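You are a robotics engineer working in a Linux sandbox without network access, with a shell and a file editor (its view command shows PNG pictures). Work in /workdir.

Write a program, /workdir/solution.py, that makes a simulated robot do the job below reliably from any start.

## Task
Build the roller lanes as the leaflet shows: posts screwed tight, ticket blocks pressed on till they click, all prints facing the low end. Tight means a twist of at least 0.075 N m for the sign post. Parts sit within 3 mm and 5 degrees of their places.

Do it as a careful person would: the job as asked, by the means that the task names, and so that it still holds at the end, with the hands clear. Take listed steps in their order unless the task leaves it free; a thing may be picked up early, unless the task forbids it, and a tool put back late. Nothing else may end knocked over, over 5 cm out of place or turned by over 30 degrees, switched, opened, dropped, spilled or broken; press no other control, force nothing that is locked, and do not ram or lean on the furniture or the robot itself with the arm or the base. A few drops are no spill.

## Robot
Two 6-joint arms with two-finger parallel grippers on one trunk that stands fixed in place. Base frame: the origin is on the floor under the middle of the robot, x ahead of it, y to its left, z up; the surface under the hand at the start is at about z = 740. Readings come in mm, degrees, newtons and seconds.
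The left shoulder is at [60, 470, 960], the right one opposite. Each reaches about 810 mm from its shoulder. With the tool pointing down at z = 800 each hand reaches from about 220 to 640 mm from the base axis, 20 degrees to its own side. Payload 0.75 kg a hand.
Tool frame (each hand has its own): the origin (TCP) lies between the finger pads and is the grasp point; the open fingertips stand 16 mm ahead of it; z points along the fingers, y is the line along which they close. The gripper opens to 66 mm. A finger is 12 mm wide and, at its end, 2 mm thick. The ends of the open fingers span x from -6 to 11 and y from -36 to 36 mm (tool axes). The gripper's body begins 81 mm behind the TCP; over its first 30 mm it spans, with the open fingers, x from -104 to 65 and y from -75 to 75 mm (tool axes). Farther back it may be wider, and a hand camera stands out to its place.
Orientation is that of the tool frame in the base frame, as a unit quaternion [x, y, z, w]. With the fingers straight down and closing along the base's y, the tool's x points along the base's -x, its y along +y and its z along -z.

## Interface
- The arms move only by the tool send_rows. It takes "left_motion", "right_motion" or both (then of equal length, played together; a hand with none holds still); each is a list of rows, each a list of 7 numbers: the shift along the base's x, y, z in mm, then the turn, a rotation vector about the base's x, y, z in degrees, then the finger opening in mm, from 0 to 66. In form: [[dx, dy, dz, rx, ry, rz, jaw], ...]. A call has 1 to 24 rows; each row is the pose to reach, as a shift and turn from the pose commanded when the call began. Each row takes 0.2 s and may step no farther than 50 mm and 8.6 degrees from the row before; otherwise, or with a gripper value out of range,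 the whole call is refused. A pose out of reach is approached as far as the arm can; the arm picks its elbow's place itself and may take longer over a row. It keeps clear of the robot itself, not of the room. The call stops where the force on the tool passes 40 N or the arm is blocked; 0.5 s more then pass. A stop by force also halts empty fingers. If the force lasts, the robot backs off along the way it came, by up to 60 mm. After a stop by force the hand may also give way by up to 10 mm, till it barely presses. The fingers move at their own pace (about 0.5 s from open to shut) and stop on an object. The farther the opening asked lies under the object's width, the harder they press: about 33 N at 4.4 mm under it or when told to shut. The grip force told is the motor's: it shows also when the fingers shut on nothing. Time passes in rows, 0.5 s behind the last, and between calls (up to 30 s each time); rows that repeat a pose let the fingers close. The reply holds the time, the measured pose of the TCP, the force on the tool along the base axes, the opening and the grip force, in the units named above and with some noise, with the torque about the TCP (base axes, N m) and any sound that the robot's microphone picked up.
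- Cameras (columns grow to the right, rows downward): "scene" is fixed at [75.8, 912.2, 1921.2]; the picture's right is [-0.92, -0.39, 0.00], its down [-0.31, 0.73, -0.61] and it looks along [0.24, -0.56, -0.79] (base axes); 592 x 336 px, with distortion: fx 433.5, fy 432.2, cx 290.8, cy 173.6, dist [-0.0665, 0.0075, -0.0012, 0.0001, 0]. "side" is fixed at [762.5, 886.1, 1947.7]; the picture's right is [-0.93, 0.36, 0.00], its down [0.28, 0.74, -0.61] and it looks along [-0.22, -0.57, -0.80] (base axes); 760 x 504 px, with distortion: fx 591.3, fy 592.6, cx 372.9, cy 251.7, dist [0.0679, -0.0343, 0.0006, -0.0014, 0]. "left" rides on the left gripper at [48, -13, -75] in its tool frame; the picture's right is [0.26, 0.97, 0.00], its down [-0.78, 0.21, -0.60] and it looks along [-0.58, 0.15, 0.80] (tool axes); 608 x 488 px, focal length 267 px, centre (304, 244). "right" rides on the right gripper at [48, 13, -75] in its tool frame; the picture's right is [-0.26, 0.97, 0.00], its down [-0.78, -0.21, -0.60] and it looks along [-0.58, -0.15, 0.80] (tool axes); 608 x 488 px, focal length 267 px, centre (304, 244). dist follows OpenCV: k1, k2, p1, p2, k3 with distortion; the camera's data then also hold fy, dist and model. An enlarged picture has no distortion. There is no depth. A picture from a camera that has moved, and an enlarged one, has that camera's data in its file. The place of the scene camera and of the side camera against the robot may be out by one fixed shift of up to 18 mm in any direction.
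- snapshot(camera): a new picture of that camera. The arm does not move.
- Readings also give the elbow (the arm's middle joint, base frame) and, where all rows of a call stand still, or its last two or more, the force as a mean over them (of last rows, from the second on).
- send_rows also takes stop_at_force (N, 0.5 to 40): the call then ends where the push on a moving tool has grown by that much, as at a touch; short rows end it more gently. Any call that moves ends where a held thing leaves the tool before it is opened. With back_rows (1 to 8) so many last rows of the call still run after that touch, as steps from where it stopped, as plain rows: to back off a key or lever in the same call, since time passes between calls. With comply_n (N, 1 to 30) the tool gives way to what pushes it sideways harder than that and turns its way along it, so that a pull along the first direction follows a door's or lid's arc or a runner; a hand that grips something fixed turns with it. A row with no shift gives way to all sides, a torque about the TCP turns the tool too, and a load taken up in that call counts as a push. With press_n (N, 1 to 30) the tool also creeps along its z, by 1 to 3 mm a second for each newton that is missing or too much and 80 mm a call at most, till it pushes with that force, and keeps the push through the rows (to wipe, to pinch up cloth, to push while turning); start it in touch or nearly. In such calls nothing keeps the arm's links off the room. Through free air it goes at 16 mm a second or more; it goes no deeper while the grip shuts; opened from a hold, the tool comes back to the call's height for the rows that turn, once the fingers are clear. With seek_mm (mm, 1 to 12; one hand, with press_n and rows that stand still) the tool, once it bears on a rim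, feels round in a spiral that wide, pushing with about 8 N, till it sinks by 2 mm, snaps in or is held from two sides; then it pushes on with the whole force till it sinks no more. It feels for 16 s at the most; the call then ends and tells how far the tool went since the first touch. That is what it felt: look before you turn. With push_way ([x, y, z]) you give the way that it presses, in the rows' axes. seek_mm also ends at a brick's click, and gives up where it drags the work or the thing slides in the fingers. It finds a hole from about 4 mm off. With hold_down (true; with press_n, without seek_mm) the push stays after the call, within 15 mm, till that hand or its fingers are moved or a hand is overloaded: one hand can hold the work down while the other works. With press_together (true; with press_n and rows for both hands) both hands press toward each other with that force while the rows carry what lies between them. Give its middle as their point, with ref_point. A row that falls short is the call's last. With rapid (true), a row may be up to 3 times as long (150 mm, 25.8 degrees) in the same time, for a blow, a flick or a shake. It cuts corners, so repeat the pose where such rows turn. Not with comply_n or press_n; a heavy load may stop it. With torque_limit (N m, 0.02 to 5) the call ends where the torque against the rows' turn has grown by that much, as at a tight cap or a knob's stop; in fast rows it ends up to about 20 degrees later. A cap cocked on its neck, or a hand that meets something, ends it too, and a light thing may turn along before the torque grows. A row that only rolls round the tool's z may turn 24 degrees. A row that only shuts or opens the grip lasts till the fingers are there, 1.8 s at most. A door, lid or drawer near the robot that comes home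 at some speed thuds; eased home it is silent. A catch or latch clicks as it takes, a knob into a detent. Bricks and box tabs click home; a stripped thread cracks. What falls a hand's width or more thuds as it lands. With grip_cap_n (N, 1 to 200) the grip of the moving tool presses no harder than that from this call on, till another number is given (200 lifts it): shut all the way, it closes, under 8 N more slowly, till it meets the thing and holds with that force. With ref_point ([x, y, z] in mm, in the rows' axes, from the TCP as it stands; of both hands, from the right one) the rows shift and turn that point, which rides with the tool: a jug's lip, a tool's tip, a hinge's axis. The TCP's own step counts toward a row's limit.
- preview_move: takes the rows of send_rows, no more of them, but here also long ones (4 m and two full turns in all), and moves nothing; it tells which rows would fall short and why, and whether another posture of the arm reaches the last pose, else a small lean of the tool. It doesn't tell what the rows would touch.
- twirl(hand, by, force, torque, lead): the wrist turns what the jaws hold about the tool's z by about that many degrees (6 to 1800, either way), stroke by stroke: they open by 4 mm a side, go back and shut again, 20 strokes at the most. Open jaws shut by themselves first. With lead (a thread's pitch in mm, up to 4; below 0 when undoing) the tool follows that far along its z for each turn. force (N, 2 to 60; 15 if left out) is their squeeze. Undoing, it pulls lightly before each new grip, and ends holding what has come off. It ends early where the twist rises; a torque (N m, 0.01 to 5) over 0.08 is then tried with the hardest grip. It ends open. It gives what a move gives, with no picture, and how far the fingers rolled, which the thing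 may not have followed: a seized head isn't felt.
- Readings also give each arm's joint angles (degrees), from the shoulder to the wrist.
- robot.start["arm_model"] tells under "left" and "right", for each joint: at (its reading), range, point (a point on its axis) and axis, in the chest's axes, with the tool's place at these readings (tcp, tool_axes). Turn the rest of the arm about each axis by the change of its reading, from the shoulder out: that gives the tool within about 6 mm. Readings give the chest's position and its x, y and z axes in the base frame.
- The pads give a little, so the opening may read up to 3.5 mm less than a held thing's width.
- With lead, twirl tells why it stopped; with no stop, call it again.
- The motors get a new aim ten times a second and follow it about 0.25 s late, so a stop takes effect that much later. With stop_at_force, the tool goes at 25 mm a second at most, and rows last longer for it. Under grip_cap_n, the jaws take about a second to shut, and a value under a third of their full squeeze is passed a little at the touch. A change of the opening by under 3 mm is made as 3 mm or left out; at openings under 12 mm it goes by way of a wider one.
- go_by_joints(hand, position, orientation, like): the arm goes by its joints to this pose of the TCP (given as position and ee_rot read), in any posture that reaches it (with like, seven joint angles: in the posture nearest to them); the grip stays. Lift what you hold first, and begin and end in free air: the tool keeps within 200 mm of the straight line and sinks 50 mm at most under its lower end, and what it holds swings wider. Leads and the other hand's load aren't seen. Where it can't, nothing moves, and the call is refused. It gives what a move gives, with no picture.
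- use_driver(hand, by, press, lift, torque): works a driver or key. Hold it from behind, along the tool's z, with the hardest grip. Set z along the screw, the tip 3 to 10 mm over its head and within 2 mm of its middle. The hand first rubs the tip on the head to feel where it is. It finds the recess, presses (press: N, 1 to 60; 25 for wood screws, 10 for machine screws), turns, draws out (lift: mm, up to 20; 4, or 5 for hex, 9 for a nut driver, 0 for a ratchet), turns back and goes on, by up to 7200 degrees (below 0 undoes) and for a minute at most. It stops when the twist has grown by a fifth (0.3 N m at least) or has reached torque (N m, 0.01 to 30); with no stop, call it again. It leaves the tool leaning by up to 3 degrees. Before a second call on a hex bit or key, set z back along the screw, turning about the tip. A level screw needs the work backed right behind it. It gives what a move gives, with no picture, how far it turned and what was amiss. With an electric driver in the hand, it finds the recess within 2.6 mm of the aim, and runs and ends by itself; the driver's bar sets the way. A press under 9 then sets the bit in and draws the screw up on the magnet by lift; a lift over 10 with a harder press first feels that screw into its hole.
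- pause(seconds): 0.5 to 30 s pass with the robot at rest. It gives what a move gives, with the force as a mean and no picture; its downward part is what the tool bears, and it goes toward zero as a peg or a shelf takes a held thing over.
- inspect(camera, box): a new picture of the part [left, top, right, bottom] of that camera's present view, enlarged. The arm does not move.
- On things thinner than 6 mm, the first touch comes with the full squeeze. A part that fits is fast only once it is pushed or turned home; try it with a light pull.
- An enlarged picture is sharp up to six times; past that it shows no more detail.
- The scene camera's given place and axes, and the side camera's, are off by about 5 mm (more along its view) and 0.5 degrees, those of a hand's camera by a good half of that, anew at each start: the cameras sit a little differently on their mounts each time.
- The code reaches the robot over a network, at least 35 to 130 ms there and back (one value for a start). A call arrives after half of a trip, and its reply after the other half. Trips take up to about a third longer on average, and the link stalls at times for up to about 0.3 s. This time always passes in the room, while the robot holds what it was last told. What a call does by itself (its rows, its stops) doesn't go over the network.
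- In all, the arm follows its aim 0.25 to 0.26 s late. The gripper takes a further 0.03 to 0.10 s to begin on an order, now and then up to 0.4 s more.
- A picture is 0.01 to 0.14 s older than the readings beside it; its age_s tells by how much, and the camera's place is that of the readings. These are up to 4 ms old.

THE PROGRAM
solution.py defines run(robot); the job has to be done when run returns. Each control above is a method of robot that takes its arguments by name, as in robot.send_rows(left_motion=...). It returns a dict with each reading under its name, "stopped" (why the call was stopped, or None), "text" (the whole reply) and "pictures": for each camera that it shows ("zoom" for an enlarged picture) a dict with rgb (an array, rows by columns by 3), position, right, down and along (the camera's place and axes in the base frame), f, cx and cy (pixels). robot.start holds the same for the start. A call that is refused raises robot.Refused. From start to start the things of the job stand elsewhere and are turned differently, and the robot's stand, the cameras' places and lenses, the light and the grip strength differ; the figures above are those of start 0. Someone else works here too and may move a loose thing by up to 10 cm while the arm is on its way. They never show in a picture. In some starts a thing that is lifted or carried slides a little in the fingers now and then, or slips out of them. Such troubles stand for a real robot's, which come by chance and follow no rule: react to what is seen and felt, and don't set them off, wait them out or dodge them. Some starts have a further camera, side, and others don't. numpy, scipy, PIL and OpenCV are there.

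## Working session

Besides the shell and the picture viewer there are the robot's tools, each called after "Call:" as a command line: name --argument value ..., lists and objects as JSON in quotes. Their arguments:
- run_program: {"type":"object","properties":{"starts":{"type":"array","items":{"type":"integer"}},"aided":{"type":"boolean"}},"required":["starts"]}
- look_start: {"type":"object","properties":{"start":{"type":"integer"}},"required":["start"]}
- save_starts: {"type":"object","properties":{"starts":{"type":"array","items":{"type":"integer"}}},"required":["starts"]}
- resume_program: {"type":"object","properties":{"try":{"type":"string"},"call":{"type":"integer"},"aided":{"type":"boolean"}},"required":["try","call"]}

Start 0 reads:
clock: 0.0
left_position: [359.0, 215.0, 989.5]
left_ee_rot: [0.0, 1.0, 0.004, -0.004]
left_force: [-0.2, -0.2, -0.5]
left_torque: [0.0, 0.03, 0.0]
left_width: 66.0
left_grasp_force: 0.1
left_joint angles: [40.5, 8.1, 0.0, 93.2, 0.0, 79.4, 40.4]
left_elbow: [137.1, 404.1, 1248.9]
right_position: [287.8, -38.7, 1052.5]
right_ee_rot: [-0.001, 1.0, -0.007, -0.004]
right_force: [-0.1, 0.6, -0.4]
right_torque: [-0.02, 0.02, 0.01]
right_width: 66.0
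right_grasp_force: 0.0
right_joint angles: [62.1, 28.8, 0.0, 50.0, 0.0, 102.1, 62.0]
right_elbow: [152.2, -296.2, 1193.9]
chest position: [-0.1, -0.0, 960.0]
chest axes: [[1.0, 0.0, 0.0], [0.0, 1.0, 0.0], [0.0, 0.0, 1.0]]
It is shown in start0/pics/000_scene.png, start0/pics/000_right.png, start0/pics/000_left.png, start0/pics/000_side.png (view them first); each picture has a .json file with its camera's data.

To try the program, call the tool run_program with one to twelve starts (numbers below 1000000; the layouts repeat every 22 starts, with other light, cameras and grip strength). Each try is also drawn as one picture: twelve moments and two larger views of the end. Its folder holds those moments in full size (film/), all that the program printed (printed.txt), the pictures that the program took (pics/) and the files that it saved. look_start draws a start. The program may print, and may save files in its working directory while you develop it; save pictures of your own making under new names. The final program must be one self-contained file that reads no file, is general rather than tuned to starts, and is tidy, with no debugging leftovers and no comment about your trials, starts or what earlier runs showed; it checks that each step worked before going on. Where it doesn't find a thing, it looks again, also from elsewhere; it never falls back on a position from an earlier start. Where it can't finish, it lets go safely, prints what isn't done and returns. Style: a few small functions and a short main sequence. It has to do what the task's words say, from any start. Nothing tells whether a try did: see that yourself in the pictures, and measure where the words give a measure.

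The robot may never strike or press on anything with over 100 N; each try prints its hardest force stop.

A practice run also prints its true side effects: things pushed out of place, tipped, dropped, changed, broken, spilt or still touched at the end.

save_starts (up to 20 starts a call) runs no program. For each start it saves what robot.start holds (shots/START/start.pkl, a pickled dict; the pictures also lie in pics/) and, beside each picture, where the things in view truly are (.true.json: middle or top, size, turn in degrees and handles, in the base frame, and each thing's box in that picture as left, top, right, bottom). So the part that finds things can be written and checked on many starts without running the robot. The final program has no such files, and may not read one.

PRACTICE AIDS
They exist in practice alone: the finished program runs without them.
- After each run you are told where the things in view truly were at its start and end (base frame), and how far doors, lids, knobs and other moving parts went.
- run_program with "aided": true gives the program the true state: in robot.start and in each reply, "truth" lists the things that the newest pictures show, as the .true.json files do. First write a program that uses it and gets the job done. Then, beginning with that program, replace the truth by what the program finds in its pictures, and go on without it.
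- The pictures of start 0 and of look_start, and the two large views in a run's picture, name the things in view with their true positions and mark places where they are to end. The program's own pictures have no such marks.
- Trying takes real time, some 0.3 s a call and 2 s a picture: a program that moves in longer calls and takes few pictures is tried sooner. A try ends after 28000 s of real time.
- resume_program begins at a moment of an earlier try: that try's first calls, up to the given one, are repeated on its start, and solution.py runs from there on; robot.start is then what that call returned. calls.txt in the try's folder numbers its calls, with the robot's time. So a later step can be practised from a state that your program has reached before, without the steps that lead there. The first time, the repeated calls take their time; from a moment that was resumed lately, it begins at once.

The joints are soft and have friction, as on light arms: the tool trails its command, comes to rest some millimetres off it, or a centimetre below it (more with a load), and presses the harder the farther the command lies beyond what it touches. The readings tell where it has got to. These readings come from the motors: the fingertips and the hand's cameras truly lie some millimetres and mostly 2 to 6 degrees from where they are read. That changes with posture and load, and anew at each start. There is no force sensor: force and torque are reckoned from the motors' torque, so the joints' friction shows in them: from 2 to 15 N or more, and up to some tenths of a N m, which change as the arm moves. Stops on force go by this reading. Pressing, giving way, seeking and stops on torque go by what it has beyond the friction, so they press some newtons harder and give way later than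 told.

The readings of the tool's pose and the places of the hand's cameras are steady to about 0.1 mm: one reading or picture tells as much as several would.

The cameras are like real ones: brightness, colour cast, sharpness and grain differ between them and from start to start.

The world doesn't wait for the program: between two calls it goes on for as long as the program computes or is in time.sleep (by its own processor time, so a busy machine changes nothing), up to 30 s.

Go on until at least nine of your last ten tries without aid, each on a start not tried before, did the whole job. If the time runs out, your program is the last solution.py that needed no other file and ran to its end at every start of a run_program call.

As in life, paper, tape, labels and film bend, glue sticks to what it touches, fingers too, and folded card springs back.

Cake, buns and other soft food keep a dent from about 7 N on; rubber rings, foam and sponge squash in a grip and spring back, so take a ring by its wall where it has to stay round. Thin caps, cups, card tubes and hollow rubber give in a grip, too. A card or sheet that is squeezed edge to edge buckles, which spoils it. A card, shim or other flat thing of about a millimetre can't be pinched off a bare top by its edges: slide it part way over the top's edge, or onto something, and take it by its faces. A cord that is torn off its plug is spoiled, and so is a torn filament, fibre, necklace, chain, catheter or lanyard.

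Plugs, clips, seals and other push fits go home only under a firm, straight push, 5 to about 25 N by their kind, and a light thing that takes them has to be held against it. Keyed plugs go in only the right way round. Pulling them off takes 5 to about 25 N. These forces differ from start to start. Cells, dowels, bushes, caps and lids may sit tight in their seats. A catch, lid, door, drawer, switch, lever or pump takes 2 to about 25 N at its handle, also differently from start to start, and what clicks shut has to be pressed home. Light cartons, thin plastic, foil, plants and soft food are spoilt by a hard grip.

```bash
cd /workdir; ls -laR . | head -50; cat start0/pics/*.json; nproc; free -g; python3 -c "import cv2, scipy, numpy; print(cv2.__version__, scipy.__version__, numpy.__version__)"
```

```text
.:
total 16
drwxr-xr-x  4 agent agent 4096 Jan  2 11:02 .
drwxr-xr-x 22 root  root  4096 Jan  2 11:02 ..
drwxr-xr-x  2 agent agent 4096 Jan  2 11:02 pics
drwxr-xr-x  3 agent agent 4096 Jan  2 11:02 start0

./pics:
total 8
drwxr-xr-x 2 agent agent 4096 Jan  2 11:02 .
drwxr-xr-x 4 agent agent 4096 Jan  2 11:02 ..

./start0:
total 12
drwxr-xr-x 3 agent agent 4096 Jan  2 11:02 .
drwxr-xr-x 4 agent agent 4096 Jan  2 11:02 ..
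drwxr-xr-x 2 agent agent 4096 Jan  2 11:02 pics

./start0/pics:
total 1592
drwxr-xr-x 2 agent agent   4096 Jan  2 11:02 .
drwxr-xr-x 3 agent agent   4096 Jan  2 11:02 ..
-rw-r--r-- 1 agent agent    194 Jan  1  1970 000_left.json
-rw-r--r-- 1 agent agent 357800 Jan  1  1970 000_left.png
-rw-r--r-- 1 agent agent    197 Jan  1  1970 000_right.json
-rw-r--r-- 1 agent agent 397896 Jan  1  1970 000_right.png
-rw-r--r-- 1 agent agent    274 Jan  1  1970 000_scene.json
-rw-r--r-- 1 agent agent 288899 Jan  1  1970 000_scene.png
-rw-r--r-- 1 agent agent    275 Jan  1  1970 000_side.json
-rw-r--r-- 1 agent agent 552210 Jan  1  1970 000_side.png
{"position": [311.8, 202.0, 1063.9], "right": [-0.255, 0.9669, 0.0107], "down": [0.7802, 0.1992, 0.593], "along": [0.5712, 0.1597, -0.8052], "f": 266.6, "cx": 304.0, "cy": 244.0, "age_s": 0.074}{"position": [241.3, -26.3, 1126.8], "right": [0.2551, 0.9668, -0.0148], "down": [0.779, -0.1965, 0.5954], "along": [0.5727, -0.1634, -0.8033], "f": 266.6, "cx": 304.0, "cy": 244.0, "age_s": 0.094}{"position": [75.8, 912.2, 1921.2], "right": [-0.9225, -0.3861, 0.0], "down": [-0.306, 0.7312, -0.6097], "along": [0.2354, -0.5624, -0.7927], "f": 433.5, "cx": 290.8, "cy": 173.6, "fy": 432.2, "dist": [-0.0665, 0.0075, -0.0012, 0.0001, 0], "model": "radial", "age_s": 0.092}{"position": [762.5, 886.1, 1947.7], "right": [-0.9343, 0.3566, 0.0], "down": [0.2836, 0.7431, -0.6061], "along": [-0.2161, -0.5663, -0.7954], "f": 591.3, "cx": 372.9, "cy": 251.7, "fy": 592.6, "dist": [0.0679, -0.0343, 0.0006, -0.0014, 0], "model": "radial", "age_s": 0.084}2
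               total        used        free      shared  buff/cache   available
Mem:               3           0           3           0           0           3
Swap:              0           0           0
4.12.0 1.16.1 2.3.5
```

View /workdir/start0/pics/000_scene.png

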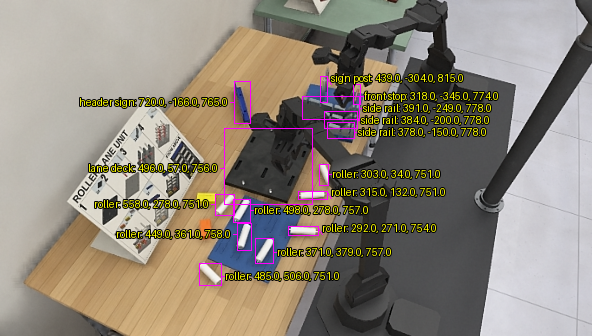

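View /workdir/start0/pics/000_side.png

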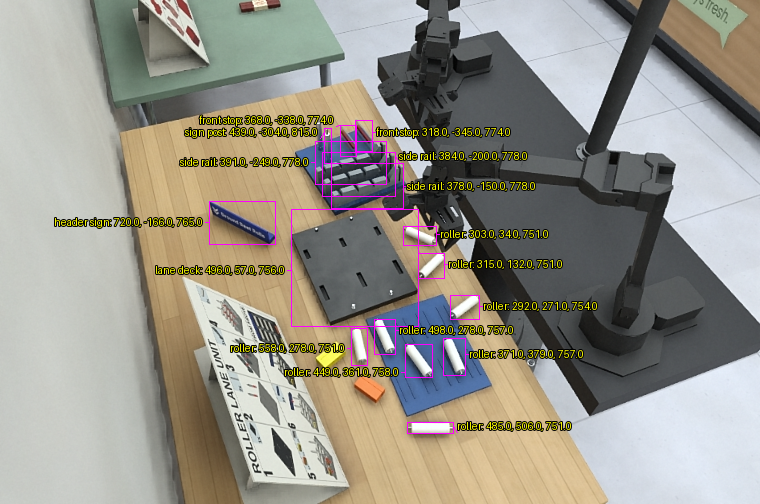

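View /workdir/start0/pics/000_left.png

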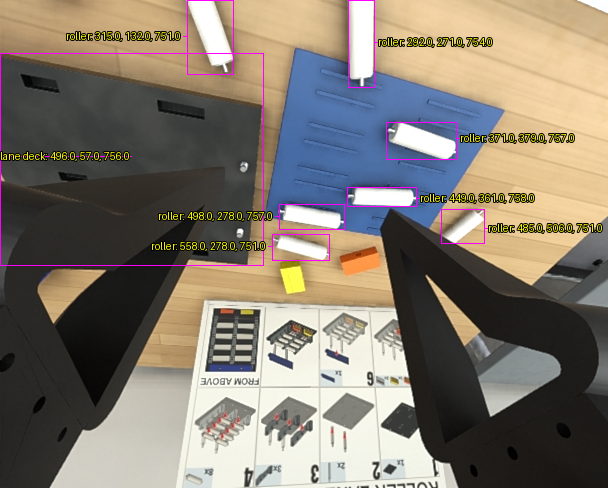

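View /workdir/start0/pics/000_right.png

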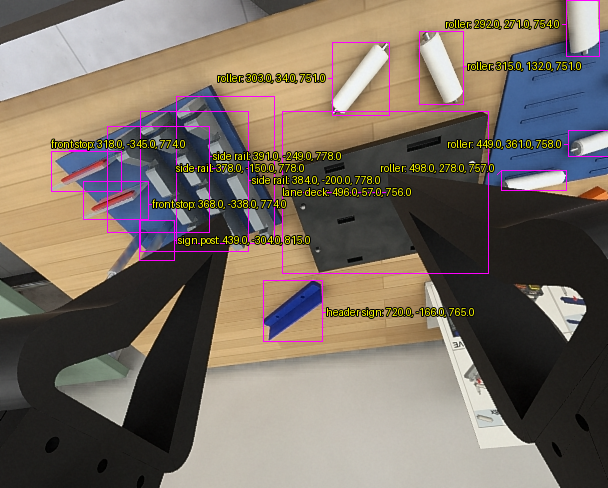

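Call:
save_starts --starts '[0,1,2,3,4,5,6,7,8,9,10,11,12,13,14,15,16,17,18,19]'

```text
shots/0: start.pkl, pics/000_scene.true.json, pics/000_right.true.json, pics/000_left.true.json, pics/000_side.true.json
shots/1: start.pkl, pics/000_scene.true.json, pics/000_right.true.json, pics/000_left.true.json, pics/000_side.true.json
shots/2: start.pkl, pics/000_scene.true.json, pics/000_right.true.json, pics/000_left.true.json, pics/000_side.true.json
shots/3: start.pkl, pics/000_scene.true.json, pics/000_right.true.json, pics/000_left.true.json, pics/000_side.true.json
shots/4: start.pkl, pics/000_scene.true.json, pics/000_right.true.json, pics/000_left.true.json, pics/000_side.true.json
shots/5: start.pkl, pics/000_scene.true.json, pics/000_right.true.json, pics/000_left.true.json, pics/000_side.true.json
shots/6: start.pkl, pics/000_scene.true.json, pics/000_right.true.json, pics/000_left.true.json, pics/000_side.true.json
shots/7: start.pkl, pics/000_scene.true.json, pics/000_right.true.json, pics/000_left.true.json, pics/000_side.true.json
shots/8: start.pkl, pics/000_scene.true.json, pics/000_right.true.json, pics/000_left.true.json, pics/000_side.true.json
shots/9: start.pkl, pics/000_scene.true.json, pics/000_right.true.json, pics/000_left.true.json, pics/000_side.true.json
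shots/10: start.pkl, pics/000_scene.true.json, pics/000_right.true.json, pics/000_left.true.json, pics/000_side.true.json
shots/11: start.pkl, pics/000_scene.true.json, pics/000_right.true.json, pics/000_left.true.json, pics/000_side.true.json
shots/12: start.pkl, pics/000_scene.true.json, pics/000_right.true.json, pics/000_left.true.json, pics/000_side.true.json
shots/13: start.pkl, pics/000_scene.true.json, pics/000_right.true.json, pics/000_left.true.json, pics/000_side.true.json
shots/14: start.pkl, pics/000_scene.true.json, pics/000_right.true.json, pics/000_left.true.json, pics/000_side.true.json
shots/15: start.pkl, pics/000_scene.true.json, pics/000_right.true.json, pics/000_left.true.json, pics/000_side.true.json
shots/16: start.pkl, pics/000_scene.true.json, pics/000_right.true.json, pics/000_left.true.json, pics/000_side.true.json
shots/17: start.pkl, pics/000_scene.true.json, pics/000_right.true.json, pics/000_left.true.json, pics/000_side.true.json
shots/18: start.pkl, pics/000_scene.true.json, pics/000_right.true.json, pics/000_left.true.json, pics/000_side.true.json
shots/19: start.pkl, pics/000_scene.true.json, pics/000_right.true.json, pics/000_left.true.json, pics/000_side.true.json
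```

Call:
look_start --start 1

```text
clock: 0.0
left_position: [343.9, 85.6, 1027.8]
left_ee_rot: [-0.001, 1.0, 0.005, -0.004]
left_force: [0.0, 0.4, 0.6]
left_torque: [0.01, 0.0, 0.02]
left_width: 66.1
left_grasp_force: 0.0
left_joint angles: [53.5, 25.2, 0.0, 60.7, 0.1, 94.9, 53.6]
left_elbow: [167.9, 324.1, 1205.9]
right_position: [356.9, -218.6, 1006.3]
right_ee_rot: [0.0, 1.0, -0.004, -0.004]
right_force: [0.1, 0.2, 0.2]
right_torque: [0.02, 0.0, 0.0]
right_width: 66.1
right_grasp_force: 0.1
right_joint angles: [40.2, 6.7, 0.0, 91.9, 0.0, 82.0, 40.2]
right_elbow: [132.1, -409.0, 1250.8]
chest position: [-0.2, 0.0, 960.0]
chest axes: [[1.0, 0.0004, 0.0], [-0.0004, 1.0, 0.0], [0.0, 0.0, 1.0]]
pictures: runs/002_start1/pics/000_scene.png, runs/002_start1/pics/000_right.png, runs/002_start1/pics/000_left.png, runs/002_start1/pics/000_side.png
```

```bash
cd /workdir; cat shots/0/pics/000_side.true.json; echo; python3 -c "
import pickle
s=pickle.load(open('shots/0/start.pkl','rb'))
for k,v in s.items():
    if k=='pictures':
        for c,p in v.items(): print(c,{a:(b if a!='rgb' else b.shape) for a,b in p.items()})
    else: print(k,v)
"; ls shots/*/pics | head -20
```

```text
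{"time_s": 0.0, "things": [{"name": "lane deck", "centre": [496.0, 57.0, 756.0], "size": [224.0, 280.0, 32.0], "yaw": 3.0, "tilt": 0, "foot_top_z": [740.0, 772.0], "box": [291, 209, 418, 326]}, {"name": "side rail", "centre": [378.0, -150.0, 778.0], "size": [16.0, 210.0, 67.0], "yaw": -82.0, "tilt": 0, "foot_top_z": [745.0, 812.0], "box": [331, 163, 403, 208]}, {"name": "side rail", "centre": [384.0, -200.0, 778.0], "size": [16.0, 210.0, 67.0], "yaw": -82.0, "tilt": 0, "foot_top_z": [745.0, 812.0], "box": [322, 152, 395, 196]}, {"name": "side rail", "centre": [391.0, -249.0, 778.0], "size": [16.0, 210.0, 67.0], "yaw": -82.0, "tilt": 0, "foot_top_z": [745.0, 812.0], "box": [315, 141, 386, 184]}, {"name": "roller", "centre": [449.0, 361.0, 758.0], "size": [92.0, 22.0, 22.0], "yaw": 100.0, "tilt": 9, "foot_top_z": [744.0, 772.0], "box": [405, 344, 432, 377]}, {"name": "roller", "centre": [371.0, 379.0, 757.0], "size": [92.0, 22.0, 22.0], "yaw": -94.0, "tilt": 22, "foot_top_z": [743.0, 771.0], "box": [443, 338, 465, 375]}, {"name": "roller", "centre": [292.0, 271.0, 754.0], "size": [92.0, 22.0, 22.0], "yaw": -159.0, "tilt": 6, "foot_top_z": [739.0, 769.0], "box": [450, 295, 479, 319]}, {"name": "roller", "centre": [558.0, 278.0, 751.0], "size": [92.0, 22.0, 22.0], "yaw": -99.0, "tilt": 0, "foot_top_z": [740.0, 762.0], "box": [351, 328, 367, 365]}, {"name": "roller", "centre": [315.0, 132.0, 751.0], "size": [92.0, 22.0, 22.0], "yaw": 27.0, "tilt": 0, "foot_top_z": [740.0, 762.0], "box": [418, 253, 444, 278]}, {"name": "roller", "centre": [303.0, 34.0, 751.0], "size": [92.0, 22.0, 22.0], "yaw": -51.0, "tilt": 0, "foot_top_z": [740.0, 762.0], "box": [403, 226, 436, 245]}, {"name": "roller", "centre": [485.0, 506.0, 751.0], "size": [92.0, 22.0, 22.0], "yaw": 159.0, "tilt": 0, "foot_top_z":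 [740.0, 762.0], "box": [407, 422, 453, 433]}, {"name": "roller", "centre": [498.0, 278.0, 757.0], "size": [92.0, 22.0, 22.0], "yaw": -90.0, "tilt": 0, "foot_top_z": [746.0, 768.0], "box": [374, 319, 395, 354]}, {"name": "front stop", "centre": [318.0, -345.0, 774.0], "size": [92.0, 9.0, 60.0], "yaw": -82.0, "tilt": 0, "foot_top_z": [744.0, 804.0], "box": [355, 120, 372, 151]}, {"name": "front stop", "centre": [368.0, -338.0, 774.0], "size": [92.0, 9.0, 60.0], "yaw": -82.0, "tilt": 0, "foot_top_z": [744.0, 804.0], "box": [340, 125, 356, 156]}, {"name": "header sign", "centre": [720.0, -166.0, 765.0], "size": [190.0, 24.0, 50.0], "yaw": 127.0, "tilt": 0, "foot_top_z": [740.0, 790.0], "box": [209, 201, 275, 244]}, {"name": "sign post", "centre": [439.0, -304.0, 815.0], "size": [15.0, 15.0, 119.0], "yaw": -82.0, "tilt": 0, "foot_top_z": [756.0, 875.0], "box": [324, 128, 331, 163]}]}
stopped None
text clock: 0.0
left_position: [359.0, 215.0, 989.5]
left_ee_rot: [0.0, 1.0, 0.004, -0.004]
left_force: [-0.2, -0.2, -0.5]
left_torque: [0.0, 0.03, 0.0]
left_width: 66.0
left_grasp_force: 0.1
left_joint angles: [40.5, 8.1, 0.0, 93.2, 0.0, 79.4, 40.4]
left_elbow: [137.1, 404.1, 1248.9]
right_position: [287.8, -38.7, 1052.5]
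right_ee_rot: [-0.001, 1.0, -0.007, -0.004]
right_force: [-0.1, 0.6, -0.4]
right_torque: [-0.02, 0.02, 0.01]
right_width: 66.0
right_grasp_force: 0.0
right_joint angles: [62.1, 28.8, 0.0, 50.0, 0.0, 102.1, 62.0]
right_elbow: [152.2, -296.2, 1193.9]
chest position: [-0.1, -0.0, 960.0]
chest axes: [[1.0, 0.0, 0.0], [0.0, 1.0, 0.0], [0.0, 0.0, 1.0]]
clock 0.0
left_position [359.0, 215.0, 989.5]
left_ee_rot [0.0, 1.0, 0.004, -0.004]
left_force [-0.2, -0.2, -0.5]
left_torque [0.0, 0.03, 0.0]
left_width 66.0
left_grasp_force 0.1
left_joint angles [40.5, 8.1, 0.0, 93.2, 0.0, 79.4, 40.4]
left_elbow [137.1, 404.1, 1248.9]
right_position [287.8, -38.7, 1052.5]
right_ee_rot [-0.001, 1.0, -0.007, -0.004]
right_force [-0.1, 0.6, -0.4]
right_torque [-0.02, 0.02, 0.01]
right_width 66.0
right_grasp_force 0.0
right_joint angles [62.1, 28.8, 0.0, 50.0, 0.0, 102.1, 62.0]
right_elbow [152.2, -296.2, 1193.9]
chest position [-0.1, -0.0, 960.0]
chest axes [[1.0, 0.0, 0.0], [0.0, 1.0, 0.0], [0.0, 0.0, 1.0]]
scene {'position': array([  75.8,  912.2, 1921.2]), 'right': array([-0.9225, -0.3861,  0.    ]), 'down': array([-0.306 ,  0.7312, -0.6097]), 'along': array([ 0.2354, -0.5624, -0.7927]), 'f': 433.5, 'cx': 290.8, 'cy': 173.6, 'fy': 432.2, 'dist': array([-0.0665,  0.0075, -0.0012,  0.0001,  0.    ]), 'model': 'radial', 'age_s': 0.092, 'rgb': (336, 592, 3)}
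right {'position': array([ 241.3,  -26.3, 1126.8]), 'right': array([ 0.2551,  0.9668, -0.0148]), 'down': array([ 0.779 , -0.1965,  0.5954]), 'along': array([ 0.5727, -0.1634, -0.8033]), 'f': 266.6, 'cx': 304.0, 'cy': 244.0, 'age_s': 0.094, 'rgb': (488, 608, 3)}
left {'position': array([ 311.8,  202. , 1063.9]), 'right': array([-0.255 ,  0.9669,  0.0107]), 'down': array([0.7802, 0.1992, 0.593 ]), 'along': array([ 0.5712,  0.1597, -0.8052]), 'f': 266.6, 'cx': 304.0, 'cy': 244.0, 'age_s': 0.074, 'rgb': (488, 608, 3)}
side {'position': array([ 762.5,  886.1, 1947.7]), 'right': array([-0.9343,  0.3566,  0.    ]), 'down': array([ 0.2836,  0.7431, -0.6061]), 'along': array([-0.2161, -0.5663, -0.7954]), 'f': 591.3, 'cx': 372.9, 'cy': 251.7, 'fy': 592.6, 'dist': array([ 0.0679, -0.0343,  0.0006, -0.0014,  0.    ]), 'model': 'radial', 'age_s': 0.084, 'rgb': (504, 760, 3)}
arm_model {'left': {'at': [40.46, 8.14, 0.0, 93.24, 0.01, 79.39, 40.39], 'range': [[-175.0, 175.0], [-104.0, 70.0], [0.0, 0.0], [2.0, 178.0], [-175.0, 175.0], [-105.0, 126.0], [-175.0, 175.0]], 'point': [[60.0, 470.0, -48.0], [60.0, 470.0, 0.0], [60.0, 470.0, 0.0], [137.2, 404.2, 288.5], [286.3, 276.9, 249.1], [360.9, 213.3, 229.3], [359.8, 214.2, 124.6]], 'axis': [[0.0, 0.0, -1.0], [0.649, 0.7608, 0.0], [0.0, 0.0, 0.0], [0.649, 0.7608, 0.0], [-0.7458, 0.6362, 0.1974], [0.6489, 0.7608, -0.0002], [0.0104, -0.0086, 0.9999]], 'slides': [False, False, False, False, False, False, False], 'tcp': [358.9, 215.0, 29.6], 'tool_axes': [[-1.0, 0.0005, 0.0096], [0.0006, 1.0, 0.0086], [-0.0096, 0.0086, -0.9999]]}, 'right': {'at': [62.14, 28.82, 0.0, 50.03, 0.04, 102.12, 62.03], 'range': [[-175.0, 175.0], [-104.0, 70.0], [0.0, 0.0], [2.0, 178.0], [-175.0, 175.0], [-105.0, 126.0], [-175.0, 175.0]], 'point': [[60.0, -470.0, -48.1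], [60.0, -470.0, 0.0], [60.0, -470.0, 0.0], [152.0, -296.0, 234.1], [243.7, -122.6, 272.8], [289.5, -35.8, 292.2], [288.6, -37.3, 187.5]], 'axis': [[0.0, 0.0, 1.0], [-0.8841, 0.4674, 0.0], [0.0, 0.0, 0.0], [-0.8841, 0.4674, 0.0], [0.4585, 0.8674, 0.1934], [-0.8841, 0.4672, 0.0007], [-0.0084, -0.0145, -0.9999]], 'slides': [False, False, False, False, False, False, False], 'tcp': [287.9, -38.7, 92.5], 'tool_axes': [[-1.0, -0.0011, 0.0076], [-0.0013, 0.9999, -0.0145], [-0.0076, -0.0145, -0.9999]]}}
shots/0/pics:
000_left.json
000_left.png
000_left.true.json
000_right.json
000_right.png
000_right.true.json
000_scene.json
000_scene.png
000_scene.true.json
000_side.json
000_side.png
000_side.true.json

shots/1/pics:
000_left.json
000_left.png
000_left.true.json
000_right.json
000_right.png
```

View /workdir/runs/002_start1/pics/000_side.png

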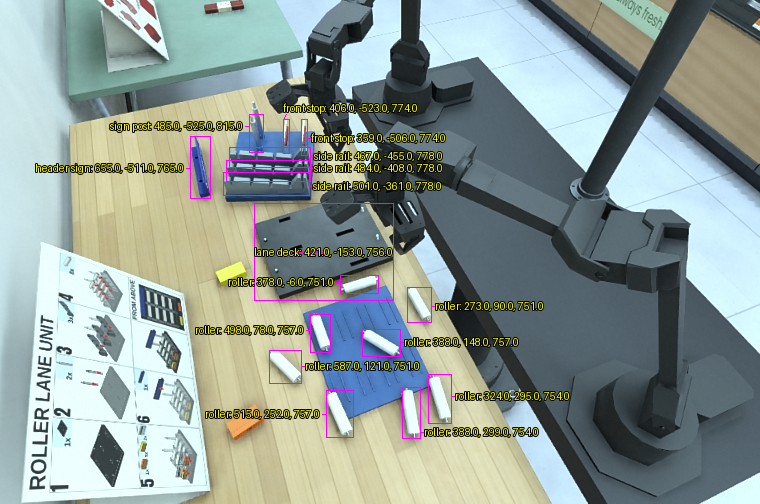

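```bash
cd /workdir; cat > solution.py <<'EOF'
def run(robot):
    print(robot.start.get("truth"))
    for cam, box in [("left", [170, 290, 450, 488]), ("side", [170, 270, 360, 504]), ("side", [290, 110, 420, 220]), ("side", [280, 200, 430, 330]), ("side", [300, 290, 500, 440]),
                     ("right", [50, 80, 290, 280]), ("right", [250, 270, 340, 350]), ("side", [200, 190, 290, 255]), ("left", [260, 170, 430, 300]), ("scene", [70, 100, 200, 270])]:
        r = robot.inspect(camera=cam, box=box)
        print(r["text"])
        print({k: (v if k != "rgb" else v.shape) for k, v in r["pictures"]["zoom"].items()})
EOF
python3 - <<'EOF'
import json,glob
for s in range(20):
    th={}
    for f in sorted(glob.glob(f'/workdir/shots/{s}/pics/*.true.json')):
        for t in json.load(open(f))['things']:
            th[(t['name'],tuple(t['centre']))]=t
    print('---',s, len(glob.glob(f'/workdir/shots/{s}/pics/*.png')))
    for k,t in sorted(th.items()):
        if t['name']!='roller': print('  ',t['name'],t['centre'],t['size'],t['yaw'],t['tilt'],t['foot_top_z'])
    print('   rollers',[(t['centre'],t['yaw'],t['tilt']) for k,t in th.items() if t['name']=='roller'])
EOF
```

```text
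--- 0 4
   front stop [318.0, -345.0, 774.0] [92.0, 9.0, 60.0] -82.0 0 [744.0, 804.0]
   front stop [368.0, -338.0, 774.0] [92.0, 9.0, 60.0] -82.0 0 [744.0, 804.0]
   header sign [720.0, -166.0, 765.0] [190.0, 24.0, 50.0] 127.0 0 [740.0, 790.0]
   lane deck [496.0, 57.0, 756.0] [224.0, 280.0, 32.0] 3.0 0 [740.0, 772.0]
   side rail [378.0, -150.0, 778.0] [16.0, 210.0, 67.0] -82.0 0 [745.0, 812.0]
   side rail [384.0, -200.0, 778.0] [16.0, 210.0, 67.0] -82.0 0 [745.0, 812.0]
   side rail [391.0, -249.0, 778.0] [16.0, 210.0, 67.0] -82.0 0 [745.0, 812.0]
   sign post [439.0, -304.0, 815.0] [15.0, 15.0, 119.0] -82.0 0 [756.0, 875.0]
   rollers [([449.0, 361.0, 758.0], 100.0, 9), ([371.0, 379.0, 757.0], -94.0, 22), ([292.0, 271.0, 754.0], -159.0, 6), ([558.0, 278.0, 751.0], -99.0, 0), ([315.0, 132.0, 751.0], 27.0, 0), ([303.0, 34.0, 751.0], -51.0, 0), ([485.0, 506.0, 751.0], 159.0, 0), ([498.0, 278.0, 757.0], -90.0, 0)]
--- 1 4
   front stop [359.0, -506.0, 774.0] [92.0, 9.0, 60.0] -110.0 0 [744.0, 804.0]
   front stop [406.0, -523.0, 774.0] [92.0, 9.0, 60.0] -110.0 0 [744.0, 804.0]
   header sign [655.0, -511.0, 765.0] [190.0, 24.0, 50.0] -92.0 0 [740.0, 790.0]
   lane deck [421.0, -153.0, 756.0] [224.0, 280.0, 32.0] 91.0 0 [740.0, 772.0]
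   side rail [467.0, -455.0, 778.0] [16.0, 210.0, 67.0] -110.0 0 [745.0, 812.0]
   side rail [484.0, -408.0, 778.0] [16.0, 210.0, 67.0] -110.0 0 [745.0, 812.0]
   side rail [501.0, -361.0, 778.0] [16.0, 210.0, 67.0] -110.0 0 [745.0, 812.0]
   sign post [485.0, -525.0, 815.0] [15.0, 15.0, 119.0] -110.0 0 [756.0, 875.0]
   rollers [([273.0, 90.0, 751.0], -88.0, 0), ([587.0, 121.0, 751.0], -64.0, 0), ([515.0, 252.0, 757.0], 95.0, 3), ([378.0, -6.0, 751.0], -2.0, 0), ([324.0, 295.0, 754.0], 82.0, 5), ([388.0, 148.0, 757.0], -54.0, 22), ([388.0, 299.0, 754.0], 76.0, 5), ([498.0, 78.0, 757.0], -90.0, 0)]
--- 2 4
   front stop [421.0, -369.0, 774.0] [92.0, 9.0, 60.0] -89.0 0 [744.0, 804.0]
   front stop [471.0, -367.0, 774.0] [92.0, 9.0, 60.0] -89.0 0 [744.0, 804.0]
   header sign [405.0, -501.0, 765.0] [190.0, 24.0, 50.0] -23.0 0 [740.0, 790.0]
   lane deck [530.0, -9.0, 756.0] [224.0, 280.0, 32.0] -89.0 0 [740.0, 772.0]
   side rail [502.0, -182.0, 778.0] [16.0, 210.0, 67.0] -89.0 0 [745.0, 812.0]
   side rail [503.0, -232.0, 778.0] [16.0, 210.0, 67.0] -89.0 0 [745.0, 812.0]
   side rail [504.0, -282.0, 778.0] [16.0, 210.0, 67.0] -89.0 0 [745.0, 812.0]
   sign post [545.0, -341.0, 815.0] [15.0, 15.0, 119.0] -89.0 0 [756.0, 875.0]
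   rollers [([392.0, 352.0, 757.0], -90.0, 0), ([528.0, 459.0, 751.0], 5.0, 0), ([496.0, 352.0, 757.0], -90.0, 0), ([590.0, 293.0, 755.0], -177.0, 6), ([330.0, 387.0, 751.0], 74.0, 0), ([441.0, 178.0, 757.0], -97.0, 14), ([533.0, 188.0, 758.0], -55.0, 5), ([672.0, 181.0, 751.0], 62.0, 0)]
--- 3 4
   front stop [350.0, -385.0, 774.0] [92.0, 9.0, 60.0] -88.0 0 [744.0, 804.0]
   front stop [400.0, -383.0, 774.0] [92.0, 9.0, 60.0] -88.0 0 [744.0, 804.0]
   header sign [662.0, -200.0, 765.0] [190.0, 24.0, 50.0] -6.0 0 [740.0, 790.0]
   lane deck [527.0, 7.0, 756.0] [224.0, 280.0, 32.0] -95.0 0 [740.0, 772.0]
   side rail [429.0, -197.0, 778.0] [16.0, 210.0, 67.0] -88.0 0 [745.0, 812.0]
   side rail [431.0, -247.0, 778.0] [16.0, 210.0, 67.0] -88.0 0 [745.0, 812.0]
   side rail [432.0, -297.0, 778.0] [16.0, 210.0, 67.0] -88.0 0 [745.0, 812.0]
   sign post [474.0, -356.0, 815.0] [15.0, 15.0, 119.0] -88.0 0 [756.0, 875.0]
   rollers [([344.0, 241.0, 754.0], -153.0, 6), ([444.0, 352.0, 757.0], -90.0, 0), ([404.0, 443.0, 754.0], -89.0, 5), ([575.0, 187.0, 756.0], 175.0, 9), ([458.0, 273.0, 757.0], 8.0, 0), ([668.0, 289.0, 751.0], -135.0, 0), ([306.0, 348.0, 751.0], -54.0, 0), ([527.0, 479.0, 751.0], -29.0, 0)]
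--- 4 4
   front stop [371.0, -326.0, 774.0] [92.0, 9.0, 60.0] -82.0 0 [744.0, 804.0]
   front stop [420.0, -320.0, 774.0] [92.0, 9.0, 60.0] -82.0 0 [744.0, 804.0]
   header sign [695.0, -75.0, 765.0] [190.0, 24.0, 50.0] 17.0 0 [740.0, 790.0]
   lane deck [403.0, 80.0, 756.0] [224.0, 280.0, 32.0] -88.0 0 [740.0, 772.0]
   side rail [430.0, -131.0, 778.0] [16.0, 210.0, 67.0] -82.0 0 [745.0, 812.0]
   side rail [437.0, -181.0, 778.0] [16.0, 210.0, 67.0] -82.0 0 [745.0, 812.0]
   side rail [443.0, -231.0, 778.0] [16.0, 210.0, 67.0] -82.0 0 [745.0, 812.0]
   sign post [491.0, -285.0, 815.0] [15.0, 15.0, 119.0] -82.0 0 [756.0, 875.0]
   rollers [([273.0, 265.0, 751.0], 97.0, 0), ([386.0, 461.0, 757.0], -88.0, 0), ([298.0, 499.0, 755.0], 36.0, 8), ([614.0, 309.0, 751.0], 95.0, 0), ([337.0, 335.0, 757.0], -88.0, 0), ([389.0, 337.0, 757.0], -88.0, 0), ([505.0, 227.0, 751.0], -179.0, 0), ([434.0, 605.0, 751.0], -134.0, 160)]
--- 5 4
   front stop [444.0, -334.0, 774.0] [92.0, 9.0, 60.0] -106.0 0 [744.0, 804.0]
   front stop [492.0, -348.0, 774.0] [92.0, 9.0, 60.0] -106.0 0 [744.0, 804.0]
   header sign [538.0, -495.0, 765.0] [190.0, 24.0, 50.0] -173.0 0 [740.0, 790.0]
   lane deck [503.0, 1.0, 756.0] [224.0, 280.0, 32.0] 89.0 0 [740.0, 772.0]
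   side rail [550.0, -276.0, 778.0] [16.0, 210.0, 67.0] -106.0 0 [745.0, 812.0]
   side rail [564.0, -228.0, 778.0] [16.0, 210.0, 67.0] -106.0 0 [745.0, 812.0]
   side rail [578.0, -180.0, 778.0] [16.0, 210.0, 67.0] -106.0 0 [745.0, 812.0]
   sign post [571.0, -345.0, 815.0] [15.0, 15.0, 119.0] -106.0 0 [756.0, 875.0]
   rollers [([316.0, 353.0, 751.0], -113.0, 0), ([372.0, 495.0, 751.0], 23.0, 156), ([561.0, 459.0, 751.0], -51.0, 0), ([539.0, 335.0, 757.0], -90.0, 0), ([382.0, 211.0, 757.0], -90.0, 0), ([318.0, -95.0, 751.0], 111.0, 0), ([486.0, 211.0, 757.0], -90.0, 0), ([538.0, 211.0, 757.0], -90.0, 0)]
--- 6 4
   front stop [412.0, -430.0, 774.0] [92.0, 9.0, 60.0] -83.0 0 [744.0, 804.0]
   front stop [462.0, -423.0, 774.0] [92.0, 9.0, 60.0] -83.0 0 [744.0, 804.0]
   header sign [707.0, -177.0, 765.0] [190.0, 24.0, 50.0] 123.0 0 [740.0, 790.0]
   lane deck [460.0, -11.0, 756.0] [224.0, 280.0, 32.0] -85.0 0 [740.0, 772.0]
   side rail [473.0, -235.0, 778.0] [16.0, 210.0, 67.0] -83.0 0 [745.0, 812.0]
   side rail [479.0, -285.0, 778.0] [16.0, 210.0, 67.0] -83.0 0 [745.0, 812.0]
   side rail [486.0, -335.0, 778.0] [16.0, 210.0, 67.0] -83.0 0 [745.0, 812.0]
   sign post [533.0, -389.0, 815.0] [15.0, 15.0, 119.0] -83.0 0 [756.0, 875.0]
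   rollers [([324.0, 462.0, 751.0], 58.0, 0), ([444.0, 352.0, 757.0], -90.0, 0), ([496.0, 352.0, 757.0], -90.0, 0), ([630.0, 189.0, 751.0], 101.0, 0), ([331.0, 202.0, 751.0], 34.0, 0), ([319.0, 315.0, 751.0], 132.0, 0), ([496.0, 228.0, 757.0], -90.0, 0), ([620.0, 288.0, 751.0], -143.0, 0)]
--- 7 4
   front stop [274.0, -438.0, 774.0] [92.0, 9.0, 60.0] -97.0 0 [744.0, 804.0]
   front stop [323.0, -444.0, 774.0] [92.0, 9.0, 60.0] -97.0 0 [744.0, 804.0]
   header sign [602.0, -309.0, 765.0] [190.0, 24.0, 50.0] 126.0 0 [740.0, 790.0]
   lane deck [421.0, -57.0, 756.0] [224.0, 280.0, 32.0] -89.0 0 [740.0, 772.0]
   side rail [368.0, -364.0, 778.0] [16.0, 210.0, 67.0] -97.0 0 [745.0, 812.0]
   side rail [374.0, -314.0, 778.0] [16.0, 210.0, 67.0] -97.0 0 [745.0, 812.0]
   side rail [380.0, -264.0, 778.0] [16.0, 210.0, 67.0] -97.0 0 [745.0, 812.0]
   sign post [401.0, -428.0, 815.0] [15.0, 15.0, 119.0] -97.0 0 [756.0, 875.0]
   rollers [([482.0, 399.0, 754.0], -118.0, 5), ([555.0, 123.0, 754.0], 141.0, 7), ([299.0, 96.0, 751.0], 5.0, 0), ([459.0, 271.0, 757.0], 89.0, 27), ([354.0, 180.0, 757.0], -90.0, 0), ([574.0, 428.0, 751.0], -99.0, 0), ([280.0, 187.0, 751.0], -95.0, 0), ([655.0, -91.0, 751.0], -43.0, 0)]
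--- 8 4
   front stop [382.0, -415.0, 774.0] [92.0, 9.0, 60.0] -84.0 0 [744.0, 804.0]
   front stop [432.0, -410.0, 774.0] [92.0, 9.0, 60.0] -84.0 0 [744.0, 804.0]
   header sign [710.0, -265.0, 765.0] [190.0, 24.0, 50.0] -22.0 0 [740.0, 790.0]
   lane deck [490.0, -27.0, 756.0] [224.0, 280.0, 32.0] -88.0 0 [740.0, 772.0]
   side rail [449.0, -223.0, 778.0] [16.0, 210.0, 67.0] -84.0 0 [745.0, 812.0]
   side rail [454.0, -273.0, 778.0] [16.0, 210.0, 67.0] -84.0 0 [745.0, 812.0]
   side rail [459.0, -322.0, 778.0] [16.0, 210.0, 67.0] -84.0 0 [745.0, 812.0]
   sign post [504.0, -378.0, 815.0] [15.0, 15.0, 119.0] -84.0 0 [756.0, 875.0]
   rollers [([314.0, 381.0, 751.0], -80.0, 0), ([481.0, 335.0, 757.0], -94.0, 0), ([533.0, 332.0, 757.0], -94.0, 0), ([585.0, 329.0, 757.0], -94.0, 0), ([519.0, 477.0, 751.0], 18.0, 0), ([420.0, 161.0, 757.0], -86.0, 3), ([525.0, 208.0, 757.0], -94.0, 0), ([577.0, 205.0, 757.0], -94.0, 0)]
--- 9 4
   front stop [361.0, -322.0, 774.0] [92.0, 9.0, 60.0] -90.0 0 [744.0, 804.0]
   front stop [411.0, -321.0, 774.0] [92.0, 9.0, 60.0] -90.0 0 [744.0, 804.0]
   header sign [692.0, -92.0, 765.0] [190.0, 24.0, 50.0] 143.0 0 [740.0, 790.0]
   lane deck [438.0, 48.0, 756.0] [224.0, 280.0, 32.0] -90.0 0 [740.0, 772.0]
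   side rail [444.0, -136.0, 778.0] [16.0, 210.0, 67.0] -90.0 0 [745.0, 812.0]
   side rail [445.0, -236.0, 778.0] [16.0, 210.0, 67.0] -90.0 0 [745.0, 812.0]
   side rail [445.0, -186.0, 778.0] [16.0, 210.0, 67.0] -90.0 0 [745.0, 812.0]
   sign post [486.0, -296.0, 815.0] [15.0, 15.0, 119.0] -90.0 0 [756.0, 875.0]
   rollers [([313.0, 392.0, 751.0], -107.0, 0), ([424.0, 541.0, 754.0], 100.0, 6), ([564.0, 232.0, 751.0], 95.0, 0), ([475.0, 335.0, 757.0], 84.0, 45), ([264.0, 228.0, 751.0], -95.0, 0), ([373.0, 273.0, 757.0], 65.0, 2), ([522.0, 476.0, 757.0], 176.0, 0), ([623.0, 258.0, 751.0], -112.0, 0)]
--- 10 4
   front stop [370.0, -366.0, 774.0] [92.0, 9.0, 60.0] -85.0 0 [744.0, 804.0]
   front stop [420.0, -362.0, 774.0] [92.0, 9.0, 60.0] -85.0 0 [744.0, 804.0]
   header sign [655.0, -404.0, 765.0] [190.0, 24.0, 50.0] 90.0 0 [740.0, 790.0]
   lane deck [531.0, 40.0, 756.0] [224.0, 280.0, 32.0] -86.0 0 [740.0, 772.0]
   side rail [440.0, -175.0, 778.0] [16.0, 210.0, 67.0] -85.0 0 [745.0, 812.0]
   side rail [444.0, -224.0, 778.0] [16.0, 210.0, 67.0] -85.0 0 [745.0, 812.0]
   side rail [448.0, -274.0, 778.0] [16.0, 210.0, 67.0] -85.0 0 [745.0, 812.0]
   sign post [493.0, -331.0, 815.0] [15.0, 15.0, 119.0] -85.0 0 [756.0, 875.0]
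   rollers [([324.0, 463.0, 751.0], 62.0, 0), ([411.0, 196.0, 751.0], -1.0, 0), ([496.0, 402.0, 757.0], -90.0, 0), ([400.0, 481.0, 755.0], -103.0, 7), ([581.0, 532.0, 751.0], -20.0, 0), ([323.0, 19.0, 751.0], -80.0, 0), ([625.0, 370.0, 751.0], 175.0, 0), ([548.0, 278.0, 757.0], -90.0, 0)]
--- 11 4
   front stop [397.0, -264.0, 774.0] [92.0, 9.0, 60.0] -103.0 0 [744.0, 804.0]
   front stop [446.0, -275.0, 774.0] [92.0, 9.0, 60.0] -103.0 0 [744.0, 804.0]
   header sign [326.0, -271.0, 765.0] [190.0, 24.0, 50.0] -93.0 0 [740.0, 790.0]
   lane deck [520.0, 101.0, 756.0] [224.0, 280.0, 32.0] -1.0 0 [740.0, 772.0]
   side rail [499.0, -200.0, 778.0] [16.0, 210.0, 67.0] -103.0 0 [745.0, 812.0]
   side rail [511.0, -152.0, 778.0] [16.0, 210.0, 67.0] -103.0 0 [745.0, 812.0]
   side rail [522.0, -103.0, 778.0] [16.0, 210.0, 67.0] -103.0 0 [745.0, 812.0]
   sign post [524.0, -268.0, 815.0] [15.0, 15.0, 119.0] -103.0 0 [756.0, 875.0]
   rollers [([339.0, 515.0, 754.0], 170.0, 5), ([320.0, 372.0, 751.0], 95.0, 0), ([482.0, 552.0, 751.0], -19.0, 90), ([548.0, 452.0, 757.0], -90.0, 0), ([360.0, 144.0, 751.0], 84.0, 0), ([444.0, 328.0, 757.0], -90.0, 0), ([637.0, 549.0, 751.0], 154.0, 0), ([667.0, 279.0, 751.0], -94.0, 0)]
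--- 12 4
   front stop [444.0, -341.0, 774.0] [92.0, 9.0, 60.0] -93.0 0 [744.0, 804.0]
   front stop [494.0, -343.0, 774.0] [92.0, 9.0, 60.0] -93.0 0 [744.0, 804.0]
   header sign [759.0, -295.0, 765.0] [190.0, 24.0, 50.0] 88.0 0 [740.0, 790.0]
   lane deck [579.0, 37.0, 756.0] [224.0, 280.0, 32.0] -81.0 0 [740.0, 772.0]
   side rail [534.0, -260.0, 778.0] [16.0, 210.0, 67.0] -93.0 0 [745.0, 812.0]
   side rail [536.0, -210.0, 778.0] [16.0, 210.0, 67.0] -93.0 0 [745.0, 812.0]
   side rail [539.0, -160.0, 778.0] [16.0, 210.0, 67.0] -93.0 0 [745.0, 812.0]
   sign post [570.0, -322.0, 815.0] [15.0, 15.0, 119.0] -93.0 0 [756.0, 875.0]
   rollers [([519.0, 287.0, 757.0], -99.0, 45), ([501.0, 470.0, 756.0], -103.0, 9), ([546.0, 402.0, 757.0], -90.0, 0), ([648.0, 512.0, 751.0], -36.0, 0), ([372.0, 363.0, 751.0], 134.0, 0), ([445.0, 222.0, 757.0], 21.0, 0), ([733.0, 235.0, 751.0], -93.0, 0), ([598.0, 278.0, 757.0], -90.0, 0)]
--- 13 4
   front stop [334.0, -439.0, 774.0] [92.0, 9.0, 60.0] -94.0 0 [744.0, 804.0]
   front stop [384.0, -442.0, 774.0] [92.0, 9.0, 60.0] -94.0 0 [744.0, 804.0]
   header sign [680.0, -157.0, 765.0] [190.0, 24.0, 50.0] -121.0 0 [740.0, 790.0]
   lane deck [423.0, -63.0, 756.0] [224.0, 280.0, 32.0] -98.0 0 [740.0, 772.0]
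   side rail [424.0, -360.0, 778.0] [16.0, 210.0, 67.0] -94.0 0 [745.0, 812.0]
   side rail [427.0, -310.0, 778.0] [16.0, 210.0, 67.0] -94.0 0 [745.0, 812.0]
   side rail [430.0, -260.0, 778.0] [16.0, 210.0, 67.0] -94.0 0 [745.0, 812.0]
   sign post [460.0, -422.0, 815.0] [15.0, 15.0, 119.0] -94.0 0 [756.0, 875.0]
   rollers [([331.0, 391.0, 754.0], 119.0, 6), ([421.0, 185.0, 757.0], 93.0, 0), ([539.0, 151.0, 751.0], -102.0, 0), ([498.0, 302.0, 757.0], -90.0, 0), ([364.0, 142.0, 757.0], -88.0, 67), ([477.0, 436.0, 751.0], 6.0, 0), ([616.0, 132.0, 751.0], 54.0, 0), ([465.0, 134.0, 757.0], -92.0, 90)]
--- 14 4
   front stop [401.0, -425.0, 774.0] [92.0, 9.0, 60.0] -63.0 0 [744.0, 804.0]
   front stop [445.0, -402.0, 774.0] [92.0, 9.0, 60.0] -63.0 0 [744.0, 804.0]
   header sign [685.0, -115.0, 765.0] [190.0, 24.0, 50.0] -110.0 0 [740.0, 790.0]
   lane deck [466.0, 0.0, 756.0] [224.0, 280.0, 32.0] -96.0 0 [740.0, 772.0]
   side rail [392.0, -221.0, 778.0] [16.0, 210.0, 67.0] -63.0 0 [745.0, 812.0]
   side rail [415.0, -266.0, 778.0] [16.0, 210.0, 67.0] -63.0 0 [745.0, 812.0]
   side rail [438.0, -310.0, 778.0] [16.0, 210.0, 67.0] -63.0 0 [745.0, 812.0]
   sign post [501.0, -346.0, 815.0] [15.0, 15.0, 119.0] -63.0 0 [756.0, 875.0]
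   rollers [([328.0, 395.0, 757.0], -94.0, 0), ([399.0, 337.0, 757.0], -89.0, 0), ([277.0, 187.0, 751.0], -120.0, 0), ([536.0, 284.0, 756.0], 22.0, 127), ([642.0, 371.0, 751.0], 9.0, 0), ([401.0, 213.0, 757.0], -89.0, 0), ([453.0, 213.0, 757.0], -89.0, 0), ([505.0, 214.0, 757.0], -89.0, 0)]
--- 15 4
   front stop [318.0, -432.0, 774.0] [92.0, 9.0, 60.0] -93.0 0 [744.0, 804.0]
   front stop [368.0, -435.0, 774.0] [92.0, 9.0, 60.0] -93.0 0 [744.0, 804.0]
   header sign [606.0, -402.0, 765.0] [190.0, 24.0, 50.0] 115.0 0 [740.0, 790.0]
   lane deck [512.0, -65.0, 756.0] [224.0, 280.0, 32.0] -91.0 0 [740.0, 772.0]
   side rail [407.0, -351.0, 778.0] [16.0, 210.0, 67.0] -93.0 0 [745.0, 812.0]
   side rail [409.0, -301.0, 778.0] [16.0, 210.0, 67.0] -93.0 0 [745.0, 812.0]
   side rail [411.0, -252.0, 778.0] [16.0, 210.0, 67.0] -93.0 0 [745.0, 812.0]
   sign post [444.0, -413.0, 815.0] [15.0, 15.0, 119.0] -93.0 0 [756.0, 875.0]
   rollers [([661.0, 333.0, 751.0], -179.0, 0), ([324.0, 254.0, 751.0], -173.0, 0), ([335.0, 340.0, 751.0], 111.0, 0), ([548.0, 302.0, 757.0], -90.0, 0), ([432.0, 132.0, 757.0], -171.0, 0), ([320.0, 95.0, 751.0], -103.0, 0), ([417.0, 376.0, 755.0], -87.0, 7), ([651.0, 165.0, 751.0], -117.0, 10)]
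--- 16 4
   front stop [346.0, -373.0, 774.0] [92.0, 9.0, 60.0] -92.0 0 [744.0, 804.0]
   front stop [396.0, -374.0, 774.0] [92.0, 9.0, 60.0] -92.0 0 [744.0, 804.0]
   header sign [717.0, -335.0, 765.0] [190.0, 24.0, 50.0] 145.0 0 [740.0, 790.0]
   lane deck [530.0, -18.0, 756.0] [224.0, 280.0, 32.0] -83.0 0 [740.0, 772.0]
   side rail [434.0, -290.0, 778.0] [16.0, 210.0, 67.0] -92.0 0 [745.0, 812.0]
   side rail [435.0, -240.0, 778.0] [16.0, 210.0, 67.0] -92.0 0 [745.0, 812.0]
   side rail [437.0, -190.0, 778.0] [16.0, 210.0, 67.0] -92.0 0 [745.0, 812.0]
   sign post [472.0, -352.0, 815.0] [15.0, 15.0, 119.0] -92.0 0 [756.0, 875.0]
   rollers [([321.0, 394.0, 751.0], 89.0, 0), ([324.0, 204.0, 751.0], 175.0, 0), ([711.0, 307.0, 751.0], 150.0, 0), ([548.0, 352.0, 757.0], -90.0, 0), ([319.0, 59.0, 751.0], 99.0, 0), ([342.0, 266.0, 754.0], 25.0, 6), ([496.0, 228.0, 757.0], -90.0, 0), ([681.0, 163.0, 751.0], -166.0, 0)]
--- 17 4
   front stop [355.0, -293.0, 774.0] [92.0, 9.0, 60.0] -101.0 0 [744.0, 804.0]
   front stop [404.0, -303.0, 774.0] [92.0, 9.0, 60.0] -101.0 0 [744.0, 804.0]
   header sign [757.0, -298.0, 765.0] [190.0, 24.0, 50.0] -71.0 0 [740.0, 790.0]
   lane deck [448.0, 117.0, 756.0] [224.0, 280.0, 32.0] -93.0 0 [740.0, 772.0]
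   side rail [454.0, -226.0, 778.0] [16.0, 210.0, 67.0] -101.0 0 [745.0, 812.0]
   side rail [464.0, -177.0, 778.0] [16.0, 210.0, 67.0] -101.0 0 [745.0, 812.0]
   side rail [473.0, -128.0, 778.0] [16.0, 210.0, 67.0] -101.0 0 [745.0, 812.0]
   sign post [482.0, -292.0, 815.0] [15.0, 15.0, 119.0] -101.0 0 [756.0, 875.0]
   rollers [([322.0, 405.0, 751.0], -58.0, 90), ([351.0, 511.0, 755.0], -10.0, 6), ([522.0, 566.0, 751.0], -10.0, 0), ([677.0, 252.0, 751.0], 92.0, 0), ([652.0, 474.0, 751.0], 70.0, 0), ([444.0, 328.0, 757.0], -90.0, 0), ([496.0, 328.0, 757.0], -90.0, 0), ([548.0, 328.0, 757.0], -90.0, 0)]
--- 18 4
   front stop [394.0, -370.0, 774.0] [92.0, 9.0, 60.0] -89.0 0 [744.0, 804.0]
   front stop [444.0, -369.0, 774.0] [92.0, 9.0, 60.0] -89.0 0 [744.0, 804.0]
   header sign [723.0, -318.0, 765.0] [190.0, 24.0, 50.0] 33.0 0 [740.0, 790.0]
   lane deck [515.0, 10.0, 756.0] [224.0, 280.0, 32.0] 102.0 0 [740.0, 772.0]
   side rail [474.0, -183.0, 778.0] [16.0, 210.0, 67.0] -89.0 0 [745.0, 812.0]
   side rail [475.0, -233.0, 778.0] [16.0, 210.0, 67.0] -89.0 0 [745.0, 812.0]
   side rail [477.0, -283.0, 778.0] [16.0, 210.0, 67.0] -89.0 0 [745.0, 812.0]
   sign post [518.0, -342.0, 815.0] [15.0, 15.0, 119.0] -89.0 0 [756.0, 875.0]
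   rollers [([392.0, 352.0, 757.0], -90.0, 0), ([387.0, 462.0, 751.0], 165.0, 0), ([526.0, 353.0, 757.0], 91.0, 67), ([469.0, 210.0, 757.0], 99.0, 0), ([318.0, 35.0, 751.0], -87.0, 0), ([317.0, 207.0, 751.0], -48.0, 0), ([311.0, 330.0, 751.0], -112.0, 0), ([619.0, 226.0, 751.0], 63.0, 0)]
--- 19 4
   front stop [406.0, -480.0, 774.0] [92.0, 9.0, 60.0] -88.0 0 [744.0, 804.0]
   front stop [456.0, -478.0, 774.0] [92.0, 9.0, 60.0] -88.0 0 [744.0, 804.0]
   header sign [569.0, -617.0, 765.0] [190.0, 24.0, 50.0] 157.0 0 [740.0, 790.0]
   lane deck [489.0, -122.0, 756.0] [224.0, 280.0, 32.0] -86.0 0 [740.0, 772.0]
   side rail [484.0, -292.0, 778.0] [16.0, 210.0, 67.0] -88.0 0 [745.0, 812.0]
   side rail [486.0, -342.0, 778.0] [16.0, 210.0, 67.0] -88.0 0 [745.0, 812.0]
   side rail [488.0, -392.0, 778.0] [16.0, 210.0, 67.0] -88.0 0 [745.0, 812.0]
   sign post [530.0, -450.0, 815.0] [15.0, 15.0, 119.0] -88.0 0 [756.0, 875.0]
   rollers [([338.0, 300.0, 751.0], 91.0, 180), ([667.0, 213.0, 751.0], 176.0, 0), ([484.0, 319.0, 756.0], -116.0, 10), ([311.0, 268.0, 751.0], -98.0, 0), ([452.0, 12.0, 751.0], -155.0, 90), ([305.0, 113.0, 751.0], -57.0, 0), ([679.0, 141.0, 751.0], 153.0, 0), ([575.0, 314.0, 756.0], 36.0, 10)]
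```

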